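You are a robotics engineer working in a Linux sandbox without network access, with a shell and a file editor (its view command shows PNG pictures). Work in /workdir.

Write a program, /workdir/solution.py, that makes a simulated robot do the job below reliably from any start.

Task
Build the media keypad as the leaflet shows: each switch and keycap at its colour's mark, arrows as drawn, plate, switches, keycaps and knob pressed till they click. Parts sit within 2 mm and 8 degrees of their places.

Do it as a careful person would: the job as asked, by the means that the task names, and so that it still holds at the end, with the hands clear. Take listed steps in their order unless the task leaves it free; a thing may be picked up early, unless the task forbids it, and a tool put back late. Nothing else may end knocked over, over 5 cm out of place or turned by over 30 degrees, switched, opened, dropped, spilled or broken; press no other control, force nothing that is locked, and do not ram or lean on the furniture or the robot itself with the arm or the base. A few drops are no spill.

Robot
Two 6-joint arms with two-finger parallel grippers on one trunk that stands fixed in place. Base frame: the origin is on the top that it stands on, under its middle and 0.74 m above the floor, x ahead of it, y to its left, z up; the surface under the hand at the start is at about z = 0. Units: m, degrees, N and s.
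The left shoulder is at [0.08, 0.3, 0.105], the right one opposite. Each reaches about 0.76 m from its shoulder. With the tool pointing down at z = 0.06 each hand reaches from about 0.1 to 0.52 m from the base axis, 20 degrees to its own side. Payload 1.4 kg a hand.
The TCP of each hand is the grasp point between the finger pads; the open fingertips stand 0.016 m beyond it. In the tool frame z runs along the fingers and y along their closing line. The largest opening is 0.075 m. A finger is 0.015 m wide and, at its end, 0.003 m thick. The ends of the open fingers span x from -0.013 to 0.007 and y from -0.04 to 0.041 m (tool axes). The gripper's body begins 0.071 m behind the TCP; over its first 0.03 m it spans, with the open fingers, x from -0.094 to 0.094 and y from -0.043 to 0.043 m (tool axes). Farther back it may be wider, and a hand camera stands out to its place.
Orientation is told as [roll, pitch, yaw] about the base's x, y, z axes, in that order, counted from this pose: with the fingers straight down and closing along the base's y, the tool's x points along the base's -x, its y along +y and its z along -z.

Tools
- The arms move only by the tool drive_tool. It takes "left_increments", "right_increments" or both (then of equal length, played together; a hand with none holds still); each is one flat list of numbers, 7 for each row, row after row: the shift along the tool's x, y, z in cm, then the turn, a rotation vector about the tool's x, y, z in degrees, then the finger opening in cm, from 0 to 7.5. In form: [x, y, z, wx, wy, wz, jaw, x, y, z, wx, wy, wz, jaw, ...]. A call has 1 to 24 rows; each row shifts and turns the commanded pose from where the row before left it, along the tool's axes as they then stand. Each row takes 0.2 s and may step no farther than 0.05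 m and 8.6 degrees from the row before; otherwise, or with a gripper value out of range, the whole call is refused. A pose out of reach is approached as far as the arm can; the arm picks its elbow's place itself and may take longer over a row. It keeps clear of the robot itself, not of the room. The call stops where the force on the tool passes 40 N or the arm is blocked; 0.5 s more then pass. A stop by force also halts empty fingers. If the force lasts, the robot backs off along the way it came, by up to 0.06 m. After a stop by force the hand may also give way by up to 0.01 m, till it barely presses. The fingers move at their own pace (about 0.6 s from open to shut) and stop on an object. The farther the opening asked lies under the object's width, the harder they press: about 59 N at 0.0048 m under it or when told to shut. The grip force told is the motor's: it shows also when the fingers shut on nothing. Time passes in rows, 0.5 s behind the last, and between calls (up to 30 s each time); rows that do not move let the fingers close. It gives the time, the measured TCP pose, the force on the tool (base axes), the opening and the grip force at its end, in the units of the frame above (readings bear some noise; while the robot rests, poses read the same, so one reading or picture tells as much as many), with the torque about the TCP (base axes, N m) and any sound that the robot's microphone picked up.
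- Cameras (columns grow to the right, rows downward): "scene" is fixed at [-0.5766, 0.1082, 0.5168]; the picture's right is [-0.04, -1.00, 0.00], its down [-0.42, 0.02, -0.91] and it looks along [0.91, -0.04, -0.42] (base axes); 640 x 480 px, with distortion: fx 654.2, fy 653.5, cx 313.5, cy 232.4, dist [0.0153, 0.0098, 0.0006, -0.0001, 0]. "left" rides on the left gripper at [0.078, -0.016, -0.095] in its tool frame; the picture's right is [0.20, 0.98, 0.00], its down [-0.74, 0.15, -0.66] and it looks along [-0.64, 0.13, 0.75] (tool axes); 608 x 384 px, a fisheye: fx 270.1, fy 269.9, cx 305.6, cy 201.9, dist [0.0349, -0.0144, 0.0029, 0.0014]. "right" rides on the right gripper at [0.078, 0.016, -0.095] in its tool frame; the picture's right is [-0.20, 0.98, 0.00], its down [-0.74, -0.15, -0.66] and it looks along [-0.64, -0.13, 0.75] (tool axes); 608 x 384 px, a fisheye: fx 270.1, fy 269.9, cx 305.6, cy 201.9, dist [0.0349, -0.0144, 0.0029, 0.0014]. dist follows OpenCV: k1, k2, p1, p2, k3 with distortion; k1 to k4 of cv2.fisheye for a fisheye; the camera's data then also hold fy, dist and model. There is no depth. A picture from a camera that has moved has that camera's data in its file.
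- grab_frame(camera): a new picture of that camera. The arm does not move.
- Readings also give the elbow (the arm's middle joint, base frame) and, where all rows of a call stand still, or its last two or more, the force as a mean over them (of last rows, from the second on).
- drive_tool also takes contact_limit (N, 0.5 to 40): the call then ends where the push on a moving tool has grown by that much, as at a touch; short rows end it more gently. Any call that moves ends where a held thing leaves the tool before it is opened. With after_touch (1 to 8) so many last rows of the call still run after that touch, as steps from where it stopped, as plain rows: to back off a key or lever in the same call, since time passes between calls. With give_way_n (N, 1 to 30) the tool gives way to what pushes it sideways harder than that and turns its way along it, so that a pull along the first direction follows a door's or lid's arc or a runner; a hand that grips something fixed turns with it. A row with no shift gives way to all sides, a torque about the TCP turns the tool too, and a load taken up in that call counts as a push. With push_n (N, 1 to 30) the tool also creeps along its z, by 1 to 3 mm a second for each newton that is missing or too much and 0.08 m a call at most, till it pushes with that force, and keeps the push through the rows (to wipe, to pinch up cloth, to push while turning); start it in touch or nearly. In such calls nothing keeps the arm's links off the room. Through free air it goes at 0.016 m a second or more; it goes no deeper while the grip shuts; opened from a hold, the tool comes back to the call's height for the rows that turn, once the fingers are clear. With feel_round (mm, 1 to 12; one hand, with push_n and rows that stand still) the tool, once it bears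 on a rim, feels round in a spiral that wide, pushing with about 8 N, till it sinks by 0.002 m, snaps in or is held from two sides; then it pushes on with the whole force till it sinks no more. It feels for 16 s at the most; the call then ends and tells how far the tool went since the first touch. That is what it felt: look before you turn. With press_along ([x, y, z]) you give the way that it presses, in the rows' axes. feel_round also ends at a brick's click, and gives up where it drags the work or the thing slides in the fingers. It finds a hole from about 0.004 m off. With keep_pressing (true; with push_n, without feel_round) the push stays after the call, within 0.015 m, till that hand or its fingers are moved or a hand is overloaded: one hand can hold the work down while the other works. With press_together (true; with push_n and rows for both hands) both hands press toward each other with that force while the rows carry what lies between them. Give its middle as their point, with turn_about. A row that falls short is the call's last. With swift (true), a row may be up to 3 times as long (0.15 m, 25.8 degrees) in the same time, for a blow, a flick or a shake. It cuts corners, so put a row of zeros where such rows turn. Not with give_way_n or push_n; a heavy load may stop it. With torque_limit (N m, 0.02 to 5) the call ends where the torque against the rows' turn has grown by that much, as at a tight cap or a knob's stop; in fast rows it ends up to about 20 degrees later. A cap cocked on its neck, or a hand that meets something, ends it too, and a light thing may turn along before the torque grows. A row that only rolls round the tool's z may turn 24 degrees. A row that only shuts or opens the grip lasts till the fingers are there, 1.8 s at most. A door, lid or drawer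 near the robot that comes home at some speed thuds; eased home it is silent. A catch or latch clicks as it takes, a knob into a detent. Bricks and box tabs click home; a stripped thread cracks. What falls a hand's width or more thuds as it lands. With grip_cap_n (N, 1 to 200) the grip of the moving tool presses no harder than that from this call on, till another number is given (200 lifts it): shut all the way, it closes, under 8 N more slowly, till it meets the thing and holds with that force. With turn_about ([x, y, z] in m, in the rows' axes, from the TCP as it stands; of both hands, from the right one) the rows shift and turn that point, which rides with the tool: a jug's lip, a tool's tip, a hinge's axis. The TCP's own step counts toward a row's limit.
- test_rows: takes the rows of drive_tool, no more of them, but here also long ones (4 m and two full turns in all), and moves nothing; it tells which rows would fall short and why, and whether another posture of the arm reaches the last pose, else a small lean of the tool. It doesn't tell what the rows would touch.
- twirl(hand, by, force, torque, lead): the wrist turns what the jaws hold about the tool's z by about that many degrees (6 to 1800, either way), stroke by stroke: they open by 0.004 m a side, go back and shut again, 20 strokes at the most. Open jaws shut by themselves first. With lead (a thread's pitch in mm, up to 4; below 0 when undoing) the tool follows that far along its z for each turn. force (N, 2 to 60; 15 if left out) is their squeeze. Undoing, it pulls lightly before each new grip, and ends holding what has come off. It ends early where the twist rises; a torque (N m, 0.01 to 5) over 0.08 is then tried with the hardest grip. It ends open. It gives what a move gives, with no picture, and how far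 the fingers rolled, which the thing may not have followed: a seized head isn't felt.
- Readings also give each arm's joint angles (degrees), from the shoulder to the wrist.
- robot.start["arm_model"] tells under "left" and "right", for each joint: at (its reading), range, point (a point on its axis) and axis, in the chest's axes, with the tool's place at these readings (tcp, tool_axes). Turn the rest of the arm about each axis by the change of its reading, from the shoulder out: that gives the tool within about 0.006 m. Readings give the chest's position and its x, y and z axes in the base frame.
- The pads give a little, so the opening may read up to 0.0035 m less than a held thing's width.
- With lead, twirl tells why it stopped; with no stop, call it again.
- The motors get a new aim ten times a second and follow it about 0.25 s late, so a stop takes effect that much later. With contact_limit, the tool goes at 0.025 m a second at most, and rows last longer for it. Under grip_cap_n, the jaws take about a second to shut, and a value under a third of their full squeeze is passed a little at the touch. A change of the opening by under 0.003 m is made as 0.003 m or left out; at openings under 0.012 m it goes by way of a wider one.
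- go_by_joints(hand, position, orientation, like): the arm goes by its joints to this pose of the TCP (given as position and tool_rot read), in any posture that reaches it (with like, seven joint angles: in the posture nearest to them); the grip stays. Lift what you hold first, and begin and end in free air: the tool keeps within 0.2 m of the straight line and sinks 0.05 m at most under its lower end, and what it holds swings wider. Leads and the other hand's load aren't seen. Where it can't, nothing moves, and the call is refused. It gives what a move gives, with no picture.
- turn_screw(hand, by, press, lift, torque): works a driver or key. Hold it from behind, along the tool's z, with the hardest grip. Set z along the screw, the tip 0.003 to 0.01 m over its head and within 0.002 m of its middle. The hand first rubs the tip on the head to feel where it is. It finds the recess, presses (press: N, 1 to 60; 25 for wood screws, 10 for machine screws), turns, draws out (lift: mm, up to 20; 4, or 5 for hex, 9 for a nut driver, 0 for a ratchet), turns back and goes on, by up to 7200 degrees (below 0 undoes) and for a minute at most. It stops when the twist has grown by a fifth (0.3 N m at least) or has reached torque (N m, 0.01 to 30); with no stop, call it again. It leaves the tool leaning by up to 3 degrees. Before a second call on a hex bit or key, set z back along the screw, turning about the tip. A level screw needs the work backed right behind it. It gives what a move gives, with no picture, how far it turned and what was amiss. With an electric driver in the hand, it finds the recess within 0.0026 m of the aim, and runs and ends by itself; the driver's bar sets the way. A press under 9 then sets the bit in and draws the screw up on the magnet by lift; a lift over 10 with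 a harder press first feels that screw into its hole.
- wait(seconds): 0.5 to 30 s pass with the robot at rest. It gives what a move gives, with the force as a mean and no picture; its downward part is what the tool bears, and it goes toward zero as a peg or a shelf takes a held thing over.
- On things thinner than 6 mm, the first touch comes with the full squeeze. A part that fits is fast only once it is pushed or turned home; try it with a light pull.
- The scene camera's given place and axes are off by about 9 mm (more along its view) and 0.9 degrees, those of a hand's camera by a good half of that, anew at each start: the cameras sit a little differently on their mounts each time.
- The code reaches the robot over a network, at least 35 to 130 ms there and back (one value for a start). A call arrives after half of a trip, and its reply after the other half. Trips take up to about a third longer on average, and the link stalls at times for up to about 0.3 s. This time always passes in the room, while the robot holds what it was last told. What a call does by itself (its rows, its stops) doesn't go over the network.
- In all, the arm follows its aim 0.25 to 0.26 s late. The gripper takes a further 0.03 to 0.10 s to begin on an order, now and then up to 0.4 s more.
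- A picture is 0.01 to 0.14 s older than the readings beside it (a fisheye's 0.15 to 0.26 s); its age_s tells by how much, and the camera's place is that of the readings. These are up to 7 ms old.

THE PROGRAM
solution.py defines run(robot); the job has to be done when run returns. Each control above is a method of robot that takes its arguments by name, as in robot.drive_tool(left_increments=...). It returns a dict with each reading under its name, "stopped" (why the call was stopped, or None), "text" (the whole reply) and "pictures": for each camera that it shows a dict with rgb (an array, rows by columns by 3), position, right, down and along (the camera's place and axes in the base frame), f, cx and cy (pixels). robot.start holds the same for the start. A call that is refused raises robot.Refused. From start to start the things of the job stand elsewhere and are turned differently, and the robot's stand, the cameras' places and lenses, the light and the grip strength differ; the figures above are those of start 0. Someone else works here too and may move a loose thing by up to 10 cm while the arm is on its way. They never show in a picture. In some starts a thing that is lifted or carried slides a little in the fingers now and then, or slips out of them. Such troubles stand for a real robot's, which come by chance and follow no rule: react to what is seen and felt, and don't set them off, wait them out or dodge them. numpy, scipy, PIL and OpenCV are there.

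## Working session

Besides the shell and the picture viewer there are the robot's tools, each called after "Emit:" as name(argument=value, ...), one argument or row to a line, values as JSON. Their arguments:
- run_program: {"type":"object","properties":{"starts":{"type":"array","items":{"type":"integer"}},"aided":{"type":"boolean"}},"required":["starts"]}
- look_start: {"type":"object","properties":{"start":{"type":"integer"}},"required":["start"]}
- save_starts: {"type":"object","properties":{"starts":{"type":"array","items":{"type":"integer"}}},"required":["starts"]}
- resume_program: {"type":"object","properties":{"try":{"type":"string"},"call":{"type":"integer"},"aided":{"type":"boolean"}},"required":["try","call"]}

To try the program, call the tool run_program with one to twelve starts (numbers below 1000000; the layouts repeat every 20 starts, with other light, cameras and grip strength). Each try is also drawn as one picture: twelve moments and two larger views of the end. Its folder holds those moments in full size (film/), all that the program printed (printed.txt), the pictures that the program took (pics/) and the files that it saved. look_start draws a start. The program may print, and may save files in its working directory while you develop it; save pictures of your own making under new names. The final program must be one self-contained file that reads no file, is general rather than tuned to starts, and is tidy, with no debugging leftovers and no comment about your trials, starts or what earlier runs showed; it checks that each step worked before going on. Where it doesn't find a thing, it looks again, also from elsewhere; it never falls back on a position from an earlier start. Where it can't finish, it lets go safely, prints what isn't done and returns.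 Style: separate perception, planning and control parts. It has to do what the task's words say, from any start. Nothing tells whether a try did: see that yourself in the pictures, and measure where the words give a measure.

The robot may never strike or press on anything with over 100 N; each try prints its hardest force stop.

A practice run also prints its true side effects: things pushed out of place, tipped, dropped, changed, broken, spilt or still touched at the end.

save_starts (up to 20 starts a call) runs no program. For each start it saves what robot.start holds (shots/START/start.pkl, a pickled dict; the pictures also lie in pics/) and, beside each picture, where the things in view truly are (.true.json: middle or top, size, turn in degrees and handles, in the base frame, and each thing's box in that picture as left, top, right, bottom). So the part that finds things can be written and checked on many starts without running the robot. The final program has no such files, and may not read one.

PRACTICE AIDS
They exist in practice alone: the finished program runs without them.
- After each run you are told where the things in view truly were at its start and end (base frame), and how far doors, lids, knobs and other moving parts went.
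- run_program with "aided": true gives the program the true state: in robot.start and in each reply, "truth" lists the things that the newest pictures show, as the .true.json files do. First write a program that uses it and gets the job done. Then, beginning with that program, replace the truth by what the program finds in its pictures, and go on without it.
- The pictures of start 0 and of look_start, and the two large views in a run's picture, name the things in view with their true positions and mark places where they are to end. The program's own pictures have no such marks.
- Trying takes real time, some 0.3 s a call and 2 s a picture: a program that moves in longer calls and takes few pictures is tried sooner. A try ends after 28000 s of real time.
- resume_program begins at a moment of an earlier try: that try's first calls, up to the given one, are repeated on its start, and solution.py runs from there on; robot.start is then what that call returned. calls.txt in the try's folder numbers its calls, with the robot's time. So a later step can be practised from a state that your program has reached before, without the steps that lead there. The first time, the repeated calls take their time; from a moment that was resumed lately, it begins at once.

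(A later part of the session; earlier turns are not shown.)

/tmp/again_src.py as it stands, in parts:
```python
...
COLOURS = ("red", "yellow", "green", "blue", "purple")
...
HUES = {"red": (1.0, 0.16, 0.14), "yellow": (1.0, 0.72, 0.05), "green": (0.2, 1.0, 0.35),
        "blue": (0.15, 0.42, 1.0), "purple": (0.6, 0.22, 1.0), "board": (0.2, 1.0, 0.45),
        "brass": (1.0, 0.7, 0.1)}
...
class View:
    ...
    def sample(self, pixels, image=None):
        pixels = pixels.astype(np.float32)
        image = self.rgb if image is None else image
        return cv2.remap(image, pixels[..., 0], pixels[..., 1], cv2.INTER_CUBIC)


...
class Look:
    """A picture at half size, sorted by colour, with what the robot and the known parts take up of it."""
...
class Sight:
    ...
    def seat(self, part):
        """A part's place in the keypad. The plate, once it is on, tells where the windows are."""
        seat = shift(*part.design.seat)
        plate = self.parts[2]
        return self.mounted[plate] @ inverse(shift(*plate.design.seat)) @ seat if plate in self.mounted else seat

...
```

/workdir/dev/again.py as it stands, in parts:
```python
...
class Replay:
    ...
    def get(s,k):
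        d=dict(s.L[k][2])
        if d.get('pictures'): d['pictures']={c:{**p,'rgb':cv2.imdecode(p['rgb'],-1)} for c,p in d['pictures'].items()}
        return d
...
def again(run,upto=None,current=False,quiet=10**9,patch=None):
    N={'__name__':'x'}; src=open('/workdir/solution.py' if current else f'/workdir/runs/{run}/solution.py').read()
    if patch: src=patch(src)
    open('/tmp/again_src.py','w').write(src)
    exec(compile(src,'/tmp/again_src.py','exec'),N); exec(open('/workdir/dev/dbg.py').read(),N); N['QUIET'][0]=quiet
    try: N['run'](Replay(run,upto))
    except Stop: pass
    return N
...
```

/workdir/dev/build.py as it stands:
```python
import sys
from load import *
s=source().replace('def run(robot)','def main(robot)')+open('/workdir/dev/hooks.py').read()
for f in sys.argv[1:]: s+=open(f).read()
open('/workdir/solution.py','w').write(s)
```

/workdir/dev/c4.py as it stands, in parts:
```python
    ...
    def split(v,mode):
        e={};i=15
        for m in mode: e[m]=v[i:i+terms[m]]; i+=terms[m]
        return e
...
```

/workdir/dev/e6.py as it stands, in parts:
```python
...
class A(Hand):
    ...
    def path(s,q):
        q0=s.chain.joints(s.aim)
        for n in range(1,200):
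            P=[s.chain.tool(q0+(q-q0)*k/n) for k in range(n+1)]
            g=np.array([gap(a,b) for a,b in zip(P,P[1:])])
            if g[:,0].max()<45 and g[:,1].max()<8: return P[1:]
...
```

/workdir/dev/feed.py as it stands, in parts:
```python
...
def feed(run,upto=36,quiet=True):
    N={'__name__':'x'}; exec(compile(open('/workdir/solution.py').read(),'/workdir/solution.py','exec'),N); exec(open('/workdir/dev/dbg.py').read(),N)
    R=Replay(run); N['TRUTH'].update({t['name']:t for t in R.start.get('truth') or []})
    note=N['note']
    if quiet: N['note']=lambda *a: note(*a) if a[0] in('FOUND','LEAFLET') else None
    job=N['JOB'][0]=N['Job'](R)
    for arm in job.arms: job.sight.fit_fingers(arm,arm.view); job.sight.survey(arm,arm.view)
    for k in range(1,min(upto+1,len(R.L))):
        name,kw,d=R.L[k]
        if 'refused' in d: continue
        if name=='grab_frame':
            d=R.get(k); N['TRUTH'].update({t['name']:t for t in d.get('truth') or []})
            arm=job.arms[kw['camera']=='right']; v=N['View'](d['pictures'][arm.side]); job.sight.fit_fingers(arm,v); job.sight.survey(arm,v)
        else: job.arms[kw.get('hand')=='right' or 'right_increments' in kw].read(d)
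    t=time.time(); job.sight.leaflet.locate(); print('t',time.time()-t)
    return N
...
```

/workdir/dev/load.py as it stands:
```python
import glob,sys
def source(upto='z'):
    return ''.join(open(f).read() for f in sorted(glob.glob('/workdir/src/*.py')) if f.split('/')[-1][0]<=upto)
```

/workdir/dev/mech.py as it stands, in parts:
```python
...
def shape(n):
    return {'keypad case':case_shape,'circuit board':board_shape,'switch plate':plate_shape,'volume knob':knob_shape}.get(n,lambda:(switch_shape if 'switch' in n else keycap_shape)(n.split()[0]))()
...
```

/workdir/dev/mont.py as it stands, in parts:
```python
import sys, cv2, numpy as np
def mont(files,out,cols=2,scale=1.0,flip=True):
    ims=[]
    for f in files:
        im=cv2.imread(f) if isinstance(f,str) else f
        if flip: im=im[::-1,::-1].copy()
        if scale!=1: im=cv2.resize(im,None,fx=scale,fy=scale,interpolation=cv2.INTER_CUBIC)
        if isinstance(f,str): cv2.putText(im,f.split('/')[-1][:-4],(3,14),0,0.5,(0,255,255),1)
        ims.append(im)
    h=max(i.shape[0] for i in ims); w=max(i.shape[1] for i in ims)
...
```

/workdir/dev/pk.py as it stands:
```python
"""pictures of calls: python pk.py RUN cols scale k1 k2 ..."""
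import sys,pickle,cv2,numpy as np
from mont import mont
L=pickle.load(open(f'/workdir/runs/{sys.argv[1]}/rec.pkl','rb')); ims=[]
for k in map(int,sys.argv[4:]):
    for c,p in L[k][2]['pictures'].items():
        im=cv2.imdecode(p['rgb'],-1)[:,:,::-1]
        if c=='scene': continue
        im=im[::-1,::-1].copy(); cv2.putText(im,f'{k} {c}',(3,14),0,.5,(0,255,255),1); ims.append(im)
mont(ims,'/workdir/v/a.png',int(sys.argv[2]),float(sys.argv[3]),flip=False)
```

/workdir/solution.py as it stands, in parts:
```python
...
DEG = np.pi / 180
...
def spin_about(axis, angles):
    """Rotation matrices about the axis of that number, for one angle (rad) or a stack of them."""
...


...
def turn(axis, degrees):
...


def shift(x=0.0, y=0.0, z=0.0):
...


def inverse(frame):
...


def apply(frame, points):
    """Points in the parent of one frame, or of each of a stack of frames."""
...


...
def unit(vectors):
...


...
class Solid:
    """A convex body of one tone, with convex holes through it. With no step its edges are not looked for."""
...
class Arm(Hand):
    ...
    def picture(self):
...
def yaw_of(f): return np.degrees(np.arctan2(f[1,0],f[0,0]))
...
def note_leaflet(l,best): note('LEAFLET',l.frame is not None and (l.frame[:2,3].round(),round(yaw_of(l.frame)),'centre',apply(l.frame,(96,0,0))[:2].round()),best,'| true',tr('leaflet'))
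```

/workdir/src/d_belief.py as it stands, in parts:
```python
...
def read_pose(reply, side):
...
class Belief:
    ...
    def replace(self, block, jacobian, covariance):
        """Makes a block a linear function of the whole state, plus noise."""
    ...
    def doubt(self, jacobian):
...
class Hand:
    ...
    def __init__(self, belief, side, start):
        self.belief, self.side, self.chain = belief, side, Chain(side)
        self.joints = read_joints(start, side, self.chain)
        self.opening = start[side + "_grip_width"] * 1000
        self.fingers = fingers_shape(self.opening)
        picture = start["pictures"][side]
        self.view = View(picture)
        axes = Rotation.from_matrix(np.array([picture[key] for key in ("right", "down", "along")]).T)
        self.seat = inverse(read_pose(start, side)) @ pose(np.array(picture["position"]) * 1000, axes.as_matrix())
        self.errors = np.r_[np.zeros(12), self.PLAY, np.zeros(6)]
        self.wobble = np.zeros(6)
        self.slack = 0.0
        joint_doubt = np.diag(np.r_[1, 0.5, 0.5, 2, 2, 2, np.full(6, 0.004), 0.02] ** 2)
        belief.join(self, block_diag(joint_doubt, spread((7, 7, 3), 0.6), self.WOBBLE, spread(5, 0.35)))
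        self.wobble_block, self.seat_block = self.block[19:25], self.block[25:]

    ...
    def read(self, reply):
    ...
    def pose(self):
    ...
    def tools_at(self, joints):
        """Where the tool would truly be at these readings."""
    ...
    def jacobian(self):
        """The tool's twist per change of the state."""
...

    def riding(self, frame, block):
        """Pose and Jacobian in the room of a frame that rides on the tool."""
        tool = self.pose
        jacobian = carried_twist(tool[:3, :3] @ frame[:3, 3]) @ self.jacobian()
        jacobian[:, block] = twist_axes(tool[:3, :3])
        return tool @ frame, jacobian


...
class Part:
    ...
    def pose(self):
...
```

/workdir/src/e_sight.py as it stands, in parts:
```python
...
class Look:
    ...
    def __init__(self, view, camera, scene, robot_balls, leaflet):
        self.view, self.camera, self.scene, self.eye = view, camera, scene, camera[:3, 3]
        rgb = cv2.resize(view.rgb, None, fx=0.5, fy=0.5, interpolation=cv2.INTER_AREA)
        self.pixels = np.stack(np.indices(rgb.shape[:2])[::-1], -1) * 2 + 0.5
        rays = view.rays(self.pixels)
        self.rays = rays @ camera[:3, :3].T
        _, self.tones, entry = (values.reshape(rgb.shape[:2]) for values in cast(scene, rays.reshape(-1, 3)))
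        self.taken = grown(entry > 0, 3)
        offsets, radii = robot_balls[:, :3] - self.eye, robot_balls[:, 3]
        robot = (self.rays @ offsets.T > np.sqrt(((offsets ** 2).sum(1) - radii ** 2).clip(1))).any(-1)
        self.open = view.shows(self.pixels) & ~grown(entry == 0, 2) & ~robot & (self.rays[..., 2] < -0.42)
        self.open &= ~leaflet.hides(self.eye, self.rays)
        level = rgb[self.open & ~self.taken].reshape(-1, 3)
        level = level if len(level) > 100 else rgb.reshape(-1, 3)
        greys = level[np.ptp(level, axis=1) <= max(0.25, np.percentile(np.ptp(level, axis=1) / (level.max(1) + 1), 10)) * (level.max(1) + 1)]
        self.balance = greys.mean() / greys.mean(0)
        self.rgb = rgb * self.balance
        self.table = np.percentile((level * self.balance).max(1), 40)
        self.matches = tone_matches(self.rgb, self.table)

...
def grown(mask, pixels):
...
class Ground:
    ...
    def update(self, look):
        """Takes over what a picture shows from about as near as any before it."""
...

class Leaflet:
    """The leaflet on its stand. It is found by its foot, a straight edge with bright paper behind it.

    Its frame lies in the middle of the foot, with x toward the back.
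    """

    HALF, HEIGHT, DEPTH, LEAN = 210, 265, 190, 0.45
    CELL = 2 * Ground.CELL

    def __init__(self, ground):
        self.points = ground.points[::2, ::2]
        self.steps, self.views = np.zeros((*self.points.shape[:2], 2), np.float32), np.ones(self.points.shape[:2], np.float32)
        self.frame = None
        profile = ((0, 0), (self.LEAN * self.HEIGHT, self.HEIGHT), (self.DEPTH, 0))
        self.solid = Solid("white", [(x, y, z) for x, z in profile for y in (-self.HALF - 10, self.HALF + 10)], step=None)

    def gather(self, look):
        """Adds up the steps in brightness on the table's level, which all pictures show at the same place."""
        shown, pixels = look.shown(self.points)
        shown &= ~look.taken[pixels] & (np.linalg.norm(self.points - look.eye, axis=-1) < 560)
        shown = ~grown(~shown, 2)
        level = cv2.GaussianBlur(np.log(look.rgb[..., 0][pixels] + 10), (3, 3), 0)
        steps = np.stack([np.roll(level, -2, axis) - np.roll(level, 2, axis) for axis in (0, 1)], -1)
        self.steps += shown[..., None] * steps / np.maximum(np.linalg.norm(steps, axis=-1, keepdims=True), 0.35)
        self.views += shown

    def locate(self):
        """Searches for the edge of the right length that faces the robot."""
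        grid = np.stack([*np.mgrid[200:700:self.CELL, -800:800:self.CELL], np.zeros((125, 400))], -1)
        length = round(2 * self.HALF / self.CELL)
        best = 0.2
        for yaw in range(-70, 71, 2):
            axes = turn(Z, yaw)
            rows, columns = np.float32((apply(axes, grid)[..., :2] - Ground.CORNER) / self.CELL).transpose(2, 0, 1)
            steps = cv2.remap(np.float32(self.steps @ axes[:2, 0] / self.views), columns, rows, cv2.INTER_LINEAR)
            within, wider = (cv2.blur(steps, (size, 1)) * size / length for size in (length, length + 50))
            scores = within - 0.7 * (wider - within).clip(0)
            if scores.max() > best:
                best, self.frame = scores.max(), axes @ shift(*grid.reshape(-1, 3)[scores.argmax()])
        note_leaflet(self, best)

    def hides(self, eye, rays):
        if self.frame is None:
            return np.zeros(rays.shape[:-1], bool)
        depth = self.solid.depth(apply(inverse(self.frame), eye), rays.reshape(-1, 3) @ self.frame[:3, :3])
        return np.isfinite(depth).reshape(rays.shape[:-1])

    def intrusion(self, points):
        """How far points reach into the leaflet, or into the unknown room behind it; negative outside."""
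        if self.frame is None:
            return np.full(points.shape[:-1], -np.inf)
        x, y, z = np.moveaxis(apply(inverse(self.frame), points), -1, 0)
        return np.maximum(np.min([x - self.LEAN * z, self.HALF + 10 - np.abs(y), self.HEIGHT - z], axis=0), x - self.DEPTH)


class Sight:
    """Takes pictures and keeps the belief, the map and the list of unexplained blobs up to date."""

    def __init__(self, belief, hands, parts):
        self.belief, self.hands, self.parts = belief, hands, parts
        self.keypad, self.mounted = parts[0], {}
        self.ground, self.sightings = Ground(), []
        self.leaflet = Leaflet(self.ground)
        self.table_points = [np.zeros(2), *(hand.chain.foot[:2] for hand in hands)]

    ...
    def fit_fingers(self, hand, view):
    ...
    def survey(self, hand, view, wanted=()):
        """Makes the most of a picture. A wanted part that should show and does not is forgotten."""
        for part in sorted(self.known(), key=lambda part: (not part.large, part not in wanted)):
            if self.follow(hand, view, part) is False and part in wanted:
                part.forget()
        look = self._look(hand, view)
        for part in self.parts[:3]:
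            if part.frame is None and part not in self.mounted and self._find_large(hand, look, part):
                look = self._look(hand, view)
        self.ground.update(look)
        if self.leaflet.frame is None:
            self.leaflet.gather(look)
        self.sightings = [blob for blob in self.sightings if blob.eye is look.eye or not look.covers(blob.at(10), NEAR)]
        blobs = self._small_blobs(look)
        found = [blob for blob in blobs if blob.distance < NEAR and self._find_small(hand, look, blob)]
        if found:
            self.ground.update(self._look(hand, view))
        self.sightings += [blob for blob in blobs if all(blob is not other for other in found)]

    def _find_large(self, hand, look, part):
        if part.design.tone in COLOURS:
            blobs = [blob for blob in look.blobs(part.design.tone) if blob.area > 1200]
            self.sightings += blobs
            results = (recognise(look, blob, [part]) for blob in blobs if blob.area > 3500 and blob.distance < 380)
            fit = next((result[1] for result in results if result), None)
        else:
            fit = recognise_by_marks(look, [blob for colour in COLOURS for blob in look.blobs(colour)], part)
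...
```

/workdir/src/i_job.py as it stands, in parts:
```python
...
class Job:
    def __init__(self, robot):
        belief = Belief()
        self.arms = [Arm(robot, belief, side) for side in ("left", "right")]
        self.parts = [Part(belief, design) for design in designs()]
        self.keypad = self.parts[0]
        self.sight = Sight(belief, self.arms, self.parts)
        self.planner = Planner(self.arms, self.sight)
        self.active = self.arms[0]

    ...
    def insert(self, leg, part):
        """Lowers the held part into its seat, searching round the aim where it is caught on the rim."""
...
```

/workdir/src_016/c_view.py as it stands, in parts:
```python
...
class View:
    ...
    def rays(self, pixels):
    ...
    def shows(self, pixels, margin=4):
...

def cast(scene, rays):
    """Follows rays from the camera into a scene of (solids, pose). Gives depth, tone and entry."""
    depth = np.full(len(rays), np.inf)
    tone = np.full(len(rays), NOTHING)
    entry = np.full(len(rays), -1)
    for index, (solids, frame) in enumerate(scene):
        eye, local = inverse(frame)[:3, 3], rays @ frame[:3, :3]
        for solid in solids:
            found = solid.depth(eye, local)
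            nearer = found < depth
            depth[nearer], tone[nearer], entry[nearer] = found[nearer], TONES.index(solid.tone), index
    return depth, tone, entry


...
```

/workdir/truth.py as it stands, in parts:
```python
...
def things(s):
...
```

View /workdir/v/a.png

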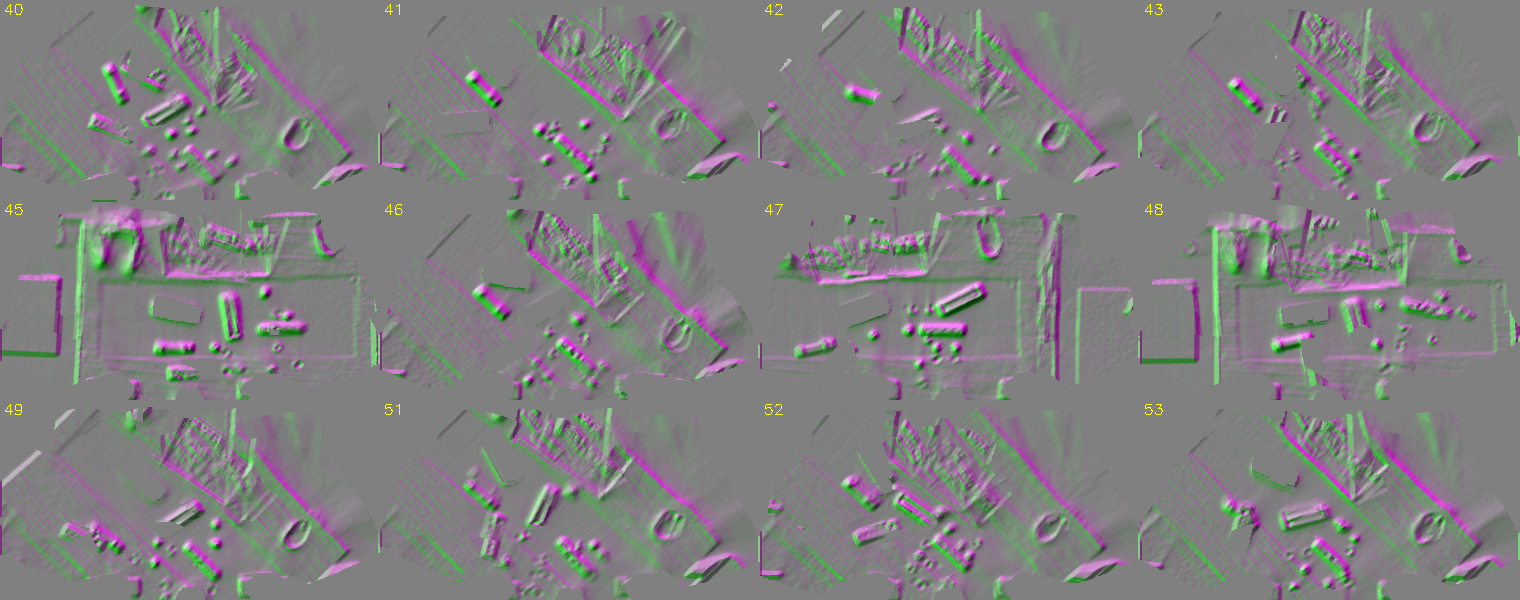

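```bash
cd /workdir; python - <<'E'
p='src/c_view.py'; s=open(p).read()
s=s.replace('''def cast(scene, rays):''','''class SceneView(View):
    """A picture of the fixed camera, whose lens bends too little to matter here."""

    def __init__(self, picture):
        super().__init__(picture)
        self.size = np.array(self.rgb.shape[1::-1])

    def project(self, points):
        return points[..., :2] / points[..., 2:].clip(1) * self.focal + self.centre


def camera_pose(picture):
    axes = Rotation.from_matrix(np.array([picture[key] for key in ("right", "down", "along")]).T)
    return pose(np.array(picture["position"]) * 1000, axes.as_matrix())


def cast(scene, rays):''')
open(p,'w').write(s)
p='src/d_belief.py'; s=open(p).read()
s=s.replace('''        axes = Rotation.from_matrix(np.array([picture[key] for key in ("right", "down", "along")]).T)
        self.seat = inverse(read_pose(start, side)) @ pose(np.array(picture["position"]) * 1000, axes.as_matrix())
''','''        self.seat = inverse(read_pose(start, side)) @ camera_pose(picture)
''')
open(p,'w').write(s)
p='src/e_sight.py'; s=open(p).read()
a=s.index('class Leaflet:'); b=s.index('    def hides(self, eye, rays)')
s=s[:a]+'''class Leaflet:
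    """The leaflet on its stand, found as a sheet that is brighter than what lies around it in every picture.

    Its frame lies in the middle of its foot, with x toward the back.
    """

    HALF, HEIGHT, DEPTH, LEAN = 210, 265, 190, 0.5

    def __init__(self):
        self.frame, self.pictures = None, []
        profile = ((0, 0), (self.LEAN * self.HEIGHT, self.HEIGHT), (self.DEPTH, 0))
        self.solid = Solid("white", [(x, y, z) for x, z in profile for y in (-self.HALF - 10, self.HALF + 10)], step=None)

    def gather(self, view, usable, camera):
        """Keeps a picture's brightness at half size, with a function that tells where it was taken."""
        red = cv2.resize(view.rgb[..., 0], None, fx=0.5, fy=0.5, interpolation=cv2.INTER_AREA)
        self.pictures.append((view, np.where(usable, np.log(cv2.medianBlur(red, 3) + 10), np.nan), camera))

    def _scores(self, places, reach):
        """How well the pictures show the sheet's border at each place, given as x, y and yaw."""
        slope = np.array([self.LEAN, 0, 1]) * self.HEIGHT
        border = [(y * Y, -X, unit(slope)) for y in np.linspace(-0.9, 0.9, 8) * self.HALF]
        border += [(slope + y * Y, unit(slope), -unit(slope)) for y in np.linspace(-0.8, 0.8, 4) * self.HALF]
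        border += [(share * slope + side * self.HALF * Y, side * Y, -side * Y) for share in (0.1, 0.3, 0.55, 0.8) for side in (-1, 1)]
        points = np.array([point + reach * way for point, *ways in border for way in ways])
        points = np.float32(points @ spin_about(2, places[:, 2] * DEG).transpose(0, 2, 1) + places[:, None] * (1, 1, 0))
        scores = np.zeros(len(places))
        for view, level, camera in self.pictures:
            frame = np.float32(inverse(camera()))
            pixels = np.float32(view.project(points @ frame[:3, :3].T + frame[:3, 3])) / 2
            levels = cv2.remap(level, pixels[..., 0], pixels[..., 1], cv2.INTER_NEAREST, borderValue=np.nan)
            scores += np.nansum(((levels[:, 1::2] - levels[:, ::2]) / 0.4).clip(-1, 1), axis=1)
        return scores

    def locate(self):
        """Tries places all over the table that face the robot, then closes in on the best."""
        random = np.random.default_rng(2)
        back, side, yaw = random.uniform((250, -550, -70), (700, 550, 70), (30000, 3)).T
        middles = (back + 1j * side) * np.exp(1j * yaw * DEG)
        places = np.c_[middles.real, middles.imag, yaw]
        for reach in (30, 22, 16, 12):
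            scores = self._scores(places, reach)
            best = places[np.argsort(-scores)[:5 * reach]]
            places = np.vstack([best, (best + reach * np.array([0.4, 0.4, 0.12]) * random.standard_normal((20, *best.shape))).reshape(-1, 3)])
        self.frame = shift(*best[:20, :2].mean(0)) @ turn(Z, best[:20, 2].mean())
        note_leaflet(self, scores.max())

'''+s[b:]
s=s.replace('''        self.open = view.shows(self.pixels) & ~grown(entry == 0, 2) & ~robot & (self.rays[..., 2] < -0.42)
        self.open &= ~leaflet.hides(self.eye, self.rays)
''','''        self.outside_robot = view.shows(self.pixels) & ~grown(entry == 0, 2) & ~robot
        self.open = self.outside_robot & (self.rays[..., 2] < -0.42) & ~leaflet.hides(self.eye, self.rays)
''')
s=s.replace('''        if self.leaflet.frame is None:
            self.leaflet.gather(look)
''','')
s=s.replace('''        self.sightings += [blob for blob in blobs if all(blob is not other for other in found)]
''','''        self.sightings += [blob for blob in blobs if all(blob is not other for other in found)]
        return look

    def overlook(self, hand, view):
        """The same for a wide view with empty fingers, which also serves to place the camera and the leaflet."""
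        self.fit_fingers(hand, view)
        look, joints = self.survey(hand, view), hand.joints
        self.leaflet.gather(view, look.outside_robot & ~look.taken, lambda: hand.tools_at(joints) @ hand.seat)
''')
s=s.replace('''    def __init__(self, belief, hands, parts):
        self.belief, self.hands''','''    def __init__(self, belief, hands, parts, scene):
        self.belief, self.hands''')
s=s.replace('''        self.leaflet = Leaflet(self.ground)
''','''        self.leaflet = Leaflet()
        self.leaflet.gather(SceneView(scene), True, lambda: camera_pose(scene))
''')
open(p,'w').write(s)
p='src/i_job.py'; s=open(p).read()
s=s.replace("Sight(belief, self.arms, self.parts)","Sight(belief, self.arms, self.parts, robot.start[\"pictures\"][\"scene\"])")
open(p,'w').write(s)
E
cd dev; sed -i 's/job.sight.fit_fingers(arm,arm.view); job.sight.survey(arm,arm.view)/job.sight.overlook(arm,arm.view)/; s/job.sight.fit_fingers(arm,v); job.sight.survey(arm,v)/job.sight.overlook(arm,v)/' feed.py
cat > leaf0.py <<'E'
"""leaflet from the start pictures alone"""
import sys,pickle,time,os
N={'__name__':'x'}; exec(compile(open('/workdir/solution.py').read(),'/workdir/solution.py','exec'),N); globals().update({k:v for k,v in N.items() if k!='__name__'})
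N['note']=lambda *a:None
sys.path.insert(0,'/workdir'); os.chdir('/workdir'); from truth import things
import glob
T={}
for f in glob.glob('runs/*/rec.pkl') if not os.path.exists('/tmp/leaftruth.pkl') else []:
    s=int(f.split('start')[1].split('/')[0])%20
    if s in T: continue
    for e in pickle.load(open(f,'rb'))[:45]:
        for t in e[2].get('truth') or []:
            if t['name']=='leaflet': T.setdefault(s,t)
if T:
    for s in range(20):
        if 'leaflet' in things(s): T[s]=things(s)['leaflet']
    pickle.dump(T,open('/tmp/leaftruth.pkl','wb'))
T=pickle.load(open('/tmp/leaftruth.pkl','rb'))
def err(l,s):
    if s not in T: return apply(l.frame,(96,0,0)).round(),round(yaw_of(l.frame))
    t=T[s]; return (apply(inverse(l.frame),np.array(t['centre'])*1000)[:2]-(96,0)).round(),round(yaw_of(l.frame)-t['yaw']-90)
class R: pass
if __name__=='__main__':
  for s in map(int,sys.argv[1:]):
    r=R(); r.start=pickle.load(open(f'/workdir/shots/{s}/start.pkl','rb'))
    job=Job(r); t=time.time()
    for arm in job.arms: job.sight.overlook(arm,arm.view)
    job.sight.leaflet.locate(); print(s,*err(job.sight.leaflet,s),end=' | ')
E
python build.py; export OMP_NUM_THREADS=1; python leaf0.py 0; python leaf0.py 1 2 3 4 5 6 7 8 9 > /tmp/o1 & python leaf0.py 10 11 12 13 14 15 16 17 18 19; wait; cat /tmp/o1
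```

```text
0 [-6. 46.] -2 | 10 [-6. -8.] -1 | 11 [-43.   4.] -1 | 12 [-18.  -7.] 0 | 13 [ 0. -3.] 0 | 14 [551. 128.   0.] 11 | 15 [589.  50.   0.] 50 | 16 [570. -48.   0.] -56 | 17 [-1. 10.] -4 | 18 [-19.  17.] -9 | 19 [491. 111.   0.] 50 | 1 [ 1. -5.] 0 | 2 [ -6. -14.] 0 | 3 [-13.  36.] -1 | 4 [10.  4.] -1 | 5 [  4. -11.] 0 | 6 [ 4. 92.] -4 | 7 [-2. -8.] -6 | 8 [-24.   7.] -1 | 9 [-15. 128.] -9 | 
```

```bash
cd /workdir/dev; cat > leaf.py <<'E'
import sys,pickle,io,contextlib
from feed import *
import leaf0
for run in sys.argv[1:]:
    out=[]
    for upto in (19,38):
        with contextlib.redirect_stdout(io.StringIO()): N=feed(run,upto)
        out+=leaf0.err(N['JOB'][0].sight.leaflet,int(run.split('start')[1])%20)
    print(run[4:],*out,flush=True)
E
export OMP_NUM_THREADS=1; time (python leaf.py 018_start4{0,1,2,3,5,6} 016_start4 & python leaf.py 018_start4{7,8,9} 018_start5{1,2,3} 016_start10; wait)
python pk.py 018_start46 3 1 196 199 235
```

```text
start47 [4. 6.] 2 [7. 6.] 1
start40 [-8. 34.] -2 [-10.   4.] -2
start41 [2. 1.] 0 [-5. -8.] -1
start48 [  7. -13.] 1 [ -9. -10.] 1
start49 [-19. 113.] -8 [-14. 119.] -5
start42 [-3. -3.] 0 [-0. -3.] -1
start51 [ -4. -17.] -1 [-11.  -7.] -1
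start43 [-4. 52.] -2 [-4. 56.] -1
start52 [ -6. -13.] 4 [  24. -123.] 29
start45 [14.  7.] -1 [13.  1.] 0
start46 [ 6. 92.] -3 [  5. -12.] 1
start53 [ 6. 22.] 0 [5. 1.] 1
start4 [8. 9.] -1 [-1.  8.] -2
start10 [-16.  -7.] -2 [-8. -6.] -1
real	0m57.669s
user	1m48.527s
sys	0m3.131s
```

```bash
cd /workdir/dev; grep -v "guess\|route" ../runs/018_start52/notes.txt | head -24 | cut -c1-150; cat > leafv.py <<'E'
import sys,io,contextlib
from feed import *
from mont import mont
ims=[]
for run in sys.argv[1:]:
    with contextlib.redirect_stdout(io.StringIO()): N=feed(run,38)
    l=N['JOB'][0].sight.leaflet; t=N['TRUTH'].get('leaflet'); n=0
    c=np.array([(0,-210,0),(0,210,0),(132,210,265),(132,-210,265),(0,-210,0)]); P=np.vstack([np.linspace(a,b,30) for a,b in zip(c,c[1:])])
    for view,level,cam in l.pictures:
        im=np.uint8(view.rgb[:,:,::-1]).copy(); px=view.project(N['apply'](N['inverse'](cam())@l.frame,P))
        if view.shows(px).mean()<.2 or n>=8: continue
        for u,v in px: cv2.circle(im,(int(u),int(v)),3,(0,0,255),-1)
        if t:
            f=N['shift'](*np.array(t['centre'][:2])*1000)@N['turn'](N['Z'],t['yaw']+90)@N['shift'](-96)
            for u,v in view.project(N['apply'](N['inverse'](cam())@f,P)): cv2.circle(im,(int(u),int(v)),2,(0,255,0),-1)
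        ims.append(cv2.resize(im,(608,384))); n+=1
    while len(ims)%4: ims.append(ims[0]*0)
mont(ims,'/workdir/v/a.png',4,.6,flip=False)
E
OMP_NUM_THREADS=1 python leafv.py 018_start49 018_start52
```

```text
[0 0] FOUND switch plate [540.7 277.   18.9] yaw -150 tilt 4 | true [537. 278.  16.] yaw -152 tilt 0
[8 12]    fit switch plate len 445 sup 0.95 like 1.00 m 20.6
[11 15]    fit switch plate len 627 sup 0.75 like 0.99 m 35.6
[11 15] FOUND keypad case [361.3 146.4  -0. ] yaw -125 tilt 0 | true [365. 137.  12.] yaw -128 tilt 0
[11 15] FOUND green keycap [326.8 230.1  10.6] yaw 146 tilt 93 | true [196. 115.   6.] yaw 10 tilt 0
[14 20]    fit keypad case len 171 sup 0.91 like 1.00 m 5.7
[14 20] FOUND circuit board [282.3 302.1  -1.3] yaw -71 tilt 1 | true [293. 293.  10.] yaw -74 tilt 0
[18 29]    fit keypad case len 171 sup 0.95 like 1.00 m 4.8
[21 34]    fit circuit board len 443 sup 0.98 like 1.00 m 17.0
[37 60] LEAFLET (array([ 541., -340.]), -50, 'centre', array([ 603., -413.])) 0.42 | true None
[37 60] leg circuit board left cost 4.1 2.02 tilt 15.0 to [362.33 153.37  15.41] SEAT
[41 64]    fit circuit board len 643 sup 0.97 like 1.00 m 4.0
[41 64]    fit keypad case len 244 sup 0.95 like 1.00 m 2.8
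[44 67]    fit circuit board len 598 sup 0.98 like 0.99 m 1.8
[47 69]    fit circuit board len 552 sup 0.97 like 0.98 m 0.9
[51 74] GRIP circuit board 10.8 [0.8  0.2  0.16]
[54 76]    fit circuit board len 561 sup 0.99 like 0.98 m 0.5
[54 76]    fit keypad case len 248 sup 0.97 like 1.00 m 3.2
[54 76]    fit circuit board len 562 sup 0.99 like 0.98 m 0.0
[54 76] HELD circuit board 10.8 [ 1.  -0.1 -0.2  0.1  0.2 -0.2]
[54 76] leg circuit board left cost 2.12 0.0 tilt 15.21 to [362.46 153.61  15.41] SEAT
[57 80]    fit circuit board len 557 sup 0.99 like 0.99 m 0.3
[57 80]    fit keypad case len 454 sup 0.83 like 0.74 m 13.7
[57 80]    fit circuit board len 559 sup 0.99 like 0.99 m 0.1
```

View /workdir/v/a.png

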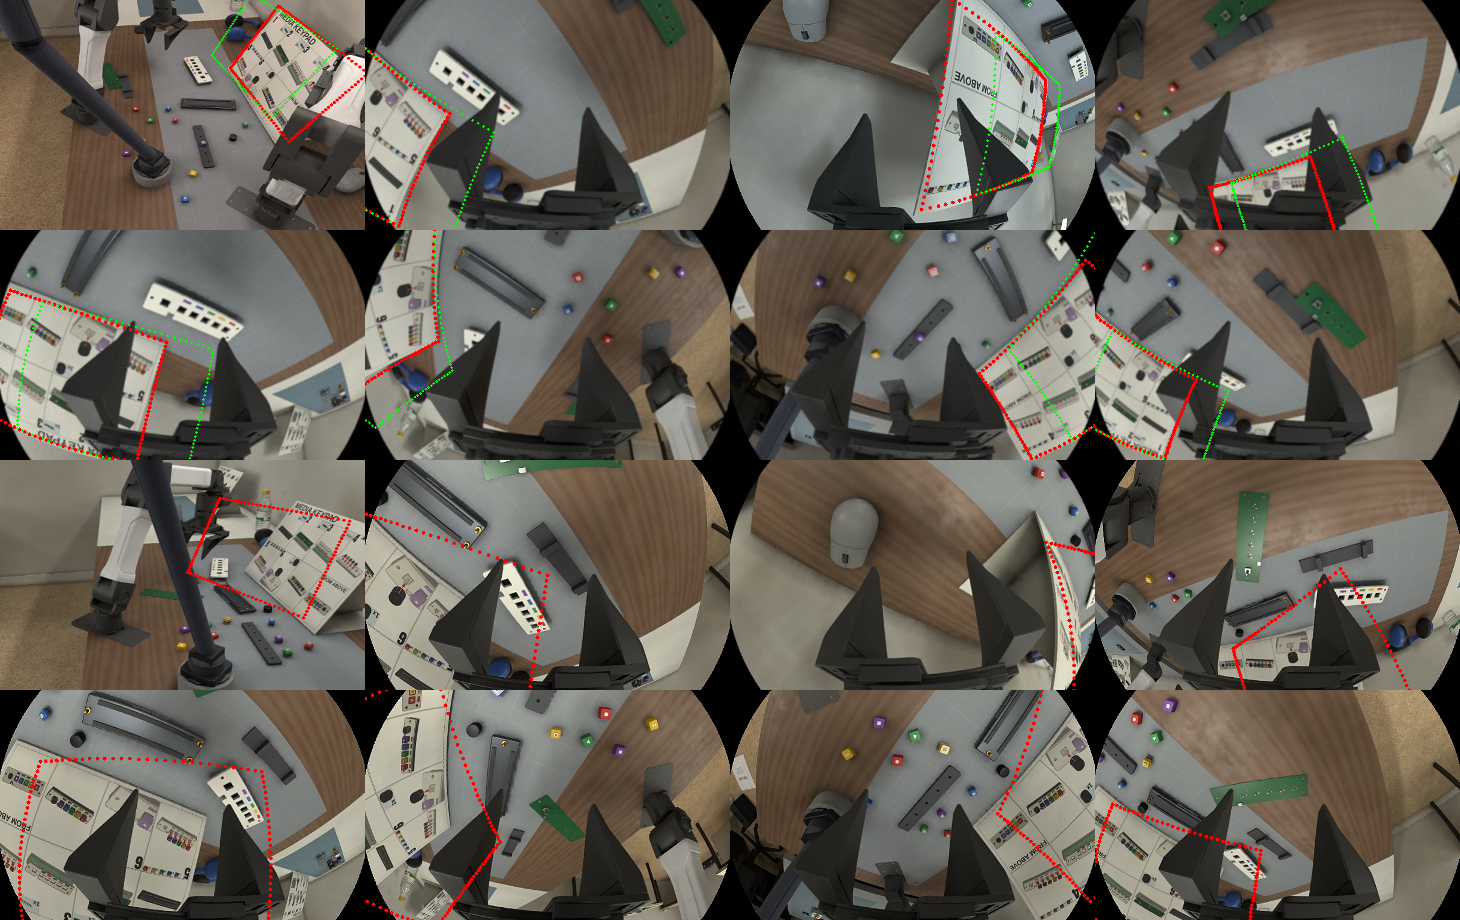

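```bash
cd /workdir/dev; cat > /tmp/t.py <<'E'
import sys; sys.path.insert(0,'/workdir/dev')
from feed import *
N=feed('018_start52',19); l=N['JOB'][0].sight.leaflet; good=np.r_[l.frame[:2,3],N['yaw_of'](l.frame)]
N=feed('018_start52',38); l=N['JOB'][0].sight.leaflet; bad=np.r_[l.frame[:2,3],N['yaw_of'](l.frame)]
P=l.pictures
for r in (30,16):
  for p in P:
    l.pictures=[p]; print(l._scores(np.array([good,bad]),r).round(1),end=' ')
  print()
for h in N['JOB'][0].arms: print(h.errors.round(2), h.seat[:3,3])
E
OMP_NUM_THREADS=1 python /tmp/t.py | grep -v "FOUND"; python pk.py 018_start46 3 1 196 199 235
```

```text
 LEAFLET (array([445.,  55.]), -38, 'centre', array([520.,  -5.])) 33.41 | true None
t 0.4277384281158447
 LEAFLET (array([418., 136.]), -13, 'centre', array([512., 114.])) 32.1 | true None
t 0.8258330821990967
[8.2 7.4] [1.9 0.9] [4.7 3.7] [0.  1.8] [6.7 3.6] [6.6 1.1] [3.2 3.2] [2.6 2.2] [-1.5 -0.1] [0.4 2.7] [1.2 0.9] [1.7 2.9] [-0.4  2.5] 
[7.3 5.4] [4.  0.5] [3.7 3.1] [0.8 1. ] [7.9 1.1] [6.6 0.4] [5.5 1.3] [3.9 1.6] [-3.5  1. ] [-0.4  0.1] [-1.6  2.4] [0.  2.4] [-1.7  2.6] 
[-0.97  0.57 -0.16  2.54  4.02  0.27  0.    0.    0.   -0.   -0.   -0.    0.15  0.33 -1.43 -1.17 -0.01 -0.01  0.01] [ 81.87 -16.21 -90.72]
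[-0.    0.    0.    0.   -0.   -0.    0.   -0.   -0.    0.    0.   -0.    0.15  0.    0.    0.    0.    0.    0.  ] [ 76.4    9.32 -92.49]
```

```bash
cd /workdir; python - <<'E'
p='src/e_sight.py'; s=open(p).read()
s=s.replace('''with a function that tells where it was taken."""''','''with a function that tells the camera's pose and its doubt."""''')
s=s.replace('''            frame = np.float32(inverse(camera()))
''','''            frame, doubt = camera()
            frame = np.float32(inverse(frame))
''')
s=s.replace(".clip(-1, 1), axis=1)\n",".clip(-1, 1), axis=1) / (1 + doubt ** 2)\n")
a=s.index('        for reach in (30, 22, 16, 12):'); b=s.index('        note_leaflet(')
s=s[:a]+'''        places = places[np.argsort(-self._scores(places, 35))[:400]]
        for reach in (30, 25, 20, 16, 14, 12):
            steps = reach * np.array([0.45, 0.45, 0.12]) * random.standard_normal((16, *places.shape))
            tried = places + steps * np.sign(np.arange(16))[:, None, None]
            scores = self._scores(tried.reshape(-1, 3), reach).reshape(16, -1)
            places = tried[scores.argmax(0), np.arange(len(places))][np.argsort(-scores.max(0))[:8 * reach]]
        self.frame = shift(*places[0, :2]) @ turn(Z, places[0, 2])
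'''+s[b:]
s=s.replace("lambda: hand.tools_at(joints) @ hand.seat)","lambda: (hand.tools_at(joints) @ hand.seat, hand.doubt()))")
s=s.replace("lambda: camera_pose(scene))","lambda: (camera_pose(scene), 0.9))")
open(p,'w').write(s)
p='src/d_belief.py'; s=open(p).read()
s=s.replace('''    def riding(self, frame, block):''','''    def doubt(self):
        """By how many degrees the tool may be turned from where it is believed to point."""
        return np.sqrt(np.diag(self.belief.doubt(self.jacobian()))[3:].mean()) / DEG

    def riding(self, frame, block):''')
open(p,'w').write(s)
E
cd dev; sed -i 's/(cam())/(cam()[0])/g' leafv.py; python build.py; export OMP_NUM_THREADS=1; time (python leaf.py 018_start4{0,1,2,3,5,6} 016_start4 & python leaf.py 018_start4{7,8,9} 018_start5{1,2,3} 016_start10; wait)
```

```text
start47 [8. 7.] 1 [8. 7.] 2
start40 [-12.  33.] -2 [-10.   6.] -2
start41 [-0. -6.] -1 [ -9. -11.] -1
start48 [ 12. -23.] 3 [ -7. -16.] 1
start49 [-21. 104.] -8 [-12. 115.] -3
start42 [-14.   1.] -2 [-6.  2.] 2
start51 [ -7. -23.] -2 [-9. -2.] -1
start43 [-4. 61.] -1 [-2. 60.] -1
start52 [ -6. -15.] 4 [ -3. -29.] 2
start45 [25. 15.] -2 [12.  2.] 0
start46 [12. 85.] 1 [ 5. -2.] 0
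start53 [ 5. 32.] -1 [8. 1.] 0
start4 [ 9. 13.] -1 [2. 9.] -1
start10 [-18.  -6.] -1 [-9. -9.] -1
real	0m59.:00s
user	1m55.475s
sys	0m2.945s
```

View /workdir/v/a.png

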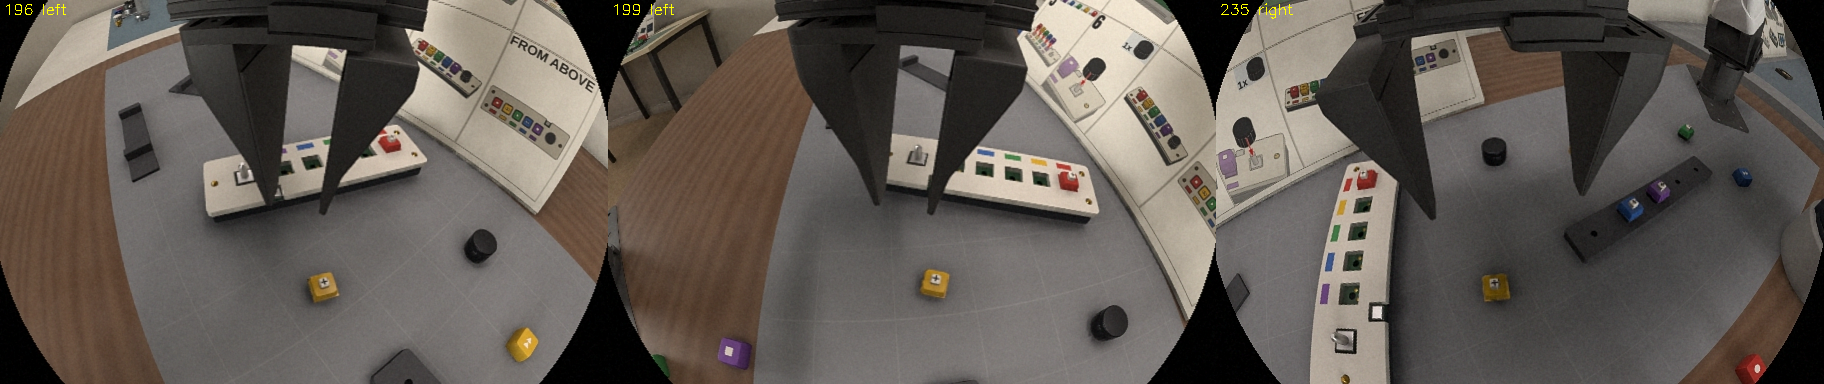

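```bash
cd /workdir/dev; cat > hue.py <<'E'
"""collects colours of fitted small parts and Look objects"""
import sys,pickle,io,contextlib
from again import *
for run in sys.argv[1:]:
    def patch(s): return s+'''
BAL={}
_L=Look.__init__
def _init(self,view,*a):
    _L(self,view,*a); BAL[id(view)]=(self.balance,self.table,view)
Look.__init__=_init
'''
    with contextlib.redirect_stdout(io.StringIO()): N=again(run,patch=patch)
    out=[]; parts={p.name:p for p in N['JOB'][0].parts}
    F=[(k,n,v,f) for k,n,v,f,m in N['FITS']]+[(k,r[0][1].name,look.view,r[0][2]) for k,look,b,r in N['GUESSES']]
    for k,name,view,fit in F:
        p=parts[name]
        if p.large or fit.support<.85 or id(view) not in N['BAL']: continue
        c=view.project(fit.pose[:3,3]); px=np.stack(np.meshgrid(np.arange(-30,31.),np.arange(-30,31.)),-1)+c.round()
        t=N['cast']([(p.design.solids,fit.pose)],view.rays(px).reshape(-1,2+1))[1].reshape(61,61)
        m=cv2.erode(np.uint8(t==N['TONES'].index(p.design.tone)),np.ones((3,3),np.uint8))>0
        if m.sum()>20: out.append((run,k,name,view.sample(px)[m],*N['BAL'][id(view)][:2]))
    pickle.dump(out,open(f'/tmp/hue_{run}.pkl','wb'))
E
export OMP_NUM_THREADS=1; time (python hue.py 018_start4{0,1,3,5,6,7} & python hue.py 018_start4{8,9} 018_start5{1,2,3}; wait); python - <<'E'
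import glob,pickle,numpy as np
from load import *
exec(source('c'))
def hs(rgb):
    g=rgb.mean(-1); c=(rgb-g[...,None])/(g[...,None]+10); a=c@unit(np.array([2,-1,-1.])); b=c@unit(np.array([0,1,-1.])); return np.degrees(np.arctan2(b,a))%360,np.hypot(a,b)
print({c:round(float(hs(np.array(HUES[c])*200)[0])) for c in COLOURS})
for f in sorted(glob.glob('/tmp/hue_*')):
    D=pickle.load(open(f,'rb')); row=f[-6:-4]+' '
    for c in COLOURS:
        H=[np.median(hs(d[3]*d[4]),axis=1) for d in D if d[2].startswith(c)]
        if H: H=np.array(H); H[:,0]=(H[:,0]+40)%360-40; row+='%s h%d..%d s%.2f..%.2f | '%(c[0],*np.percentile(H[:,0],(3,97)),*np.percentile(H[:,1],(3,50)))
    print(row,np.median([d[4] for d in D],0).round(2))
E
```

```text
{'red': 1, 'yellow': 43, 'green': 130, 'blue': 222, 'purple': 269}
40 r h2..4 s0.77..0.91 | y h40..47 s0.63..0.82 | g h121..127 s0.44..0.48 | b h217..220 s0.46..0.59 | p h276..280 s0.33..0.39 |  [0.97 1.   1.03]
41 r h3..5 s0.85..0.94 | y h42..44 s0.63..0.81 | g h123..129 s0.39..0.48 | b h216..218 s0.49..0.61 | p h268..278 s0.38..0.42 |  [1.01 1.   0.99]
43 r h3..4 s0.73..0.89 | y h42..44 s0.76..0.84 | g h105..128 s0.18..0.46 | b h217..220 s0.40..0.59 | p h275..278 s0.34..0.40 |  [1.   0.99 1.01]
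45 r h2..4 s0.77..0.96 | y h43..44 s0.76..0.82 | g h123..128 s0.43..0.50 | b h216..219 s0.56..0.61 | p h274..279 s0.37..0.41 |  [1. 1. 1.]
48 r h1..4 s0.38..0.93 | y h43..45 s0.36..0.79 | g h126..131 s0.41..0.46 | b h196..221 s0.16..0.58 | p h266..276 s0.14..0.37 |  [0.94 1.   1.06]
49 r h2..4 s0.70..0.94 | y h43..48 s0.71..0.82 | g h125..133 s0.40..0.48 | b h217..219 s0.47..0.59 | p h266..278 s0.35..0.41 |  [1.02 0.99 0.99]bash:  5505 Killed                     python hue.py 018_start4{8,9} 018_start5{1,2,3}
bash:  5504 Killed                     python hue.py 018_start4{0,1,3,5,6,7}

real	8m55.319s
user	5m7.285s
sys	3m23.210s
```

```bash
cd /workdir/dev; free -m | head -2; rm -f /tmp/hue_*; cat > /tmp/t.py <<'E'
import sys,io,contextlib; sys.path.insert(0,'/workdir/dev')
from again import *
with contextlib.redirect_stdout(io.StringIO()): N=again('018_start46',236)
np.set_printoptions(suppress=True,precision=2,linewidth=200)
ims=[]
for k,look,blob,res in N['GUESSES']:
    if blob is None or blob.tone!='yellow' or k<190: continue
    c=(blob.pixels.mean(0)/2).astype(int); r=look.rgb[c[1]-6:c[1]+7:3,c[0]-6:c[0]+7:3].reshape(-1,3)
    g=r.mean(1); ch=(r-g[:,None])/(g[:,None]+10)
    print(k,'balance',look.balance,'table',look.table); print(' yel',ch@N['CHROMA']['yellow']); print(' red',ch@N['CHROMA']['red'])
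    sl=np.s_[max(c[1]-15,0):c[1]+15,c[0]-15:c[0]+15]
    ims+=[cv2.resize(np.uint8(look.rgb[sl][:,:,::-1].clip(0,255)),(240,240),interpolation=0),cv2.resize(np.uint8(255*np.dstack([look.matches[t][sl] for t in('white','yellow','red')])),(240,240),interpolation=0)]
N['tile'](ims,'/workdir/v/a.png',6)
E
OMP_NUM_THREADS=1 timeout 300 python /tmp/t.py
```

```text
               total        used        free      shared  buff/cache   available
Mem:            3984         294        3755          13         115        3689
196 balance [0.97 1.01 1.03] table 98.796906
 yel [-0.    0.08  0.35  0.51  0.    0.69  0.79  0.63  0.77 -0.01  0.44  0.46  0.59  0.73  0.23  0.47  0.07  0.11  0.79  0.46  0.36  0.49  0.65  0.63  0.1 ]
 red [-0.01  0.06  0.27  0.38 -0.01  0.51  0.59  0.48  0.57 -0.01  0.34  0.36  0.46  0.55  0.16  0.36  0.05  0.08  0.6   0.35  0.28  0.38  0.49  0.47  0.08]
199 balance [0.97 1.01 1.03] table 97.16002
 yel [0.04 0.47 0.29 0.09 0.01 0.24 0.64 0.7  0.83 0.69 0.46 0.61 0.48 0.71 0.69 0.64 0.34 0.09 0.72 0.44 0.36 0.69 0.66 0.88 0.11]
 red [0.03 0.36 0.22 0.08 0.02 0.19 0.48 0.52 0.6  0.51 0.36 0.46 0.36 0.54 0.51 0.49 0.26 0.06 0.55 0.33 0.27 0.51 0.49 0.64 0.09]
235 balance [0.98 1.01 1.02] table 72.99451
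 yel [0.05 0.14 0.22 0.36 0.3  0.54 0.85 0.85 0.86 0.56 0.43 0.9  0.36 0.6  0.76 0.22 0.85 0.1  0.14 0.84 0.07 0.89 0.71 0.78 0.52]
 red [0.03 0.11 0.17 0.27 0.24 0.4  0.63 0.61 0.63 0.42 0.31 0.65 0.27 0.44 0.57 0.17 0.62 0.08 0.11 0.62 0.04 0.65 0.52 0.59 0.39]
```

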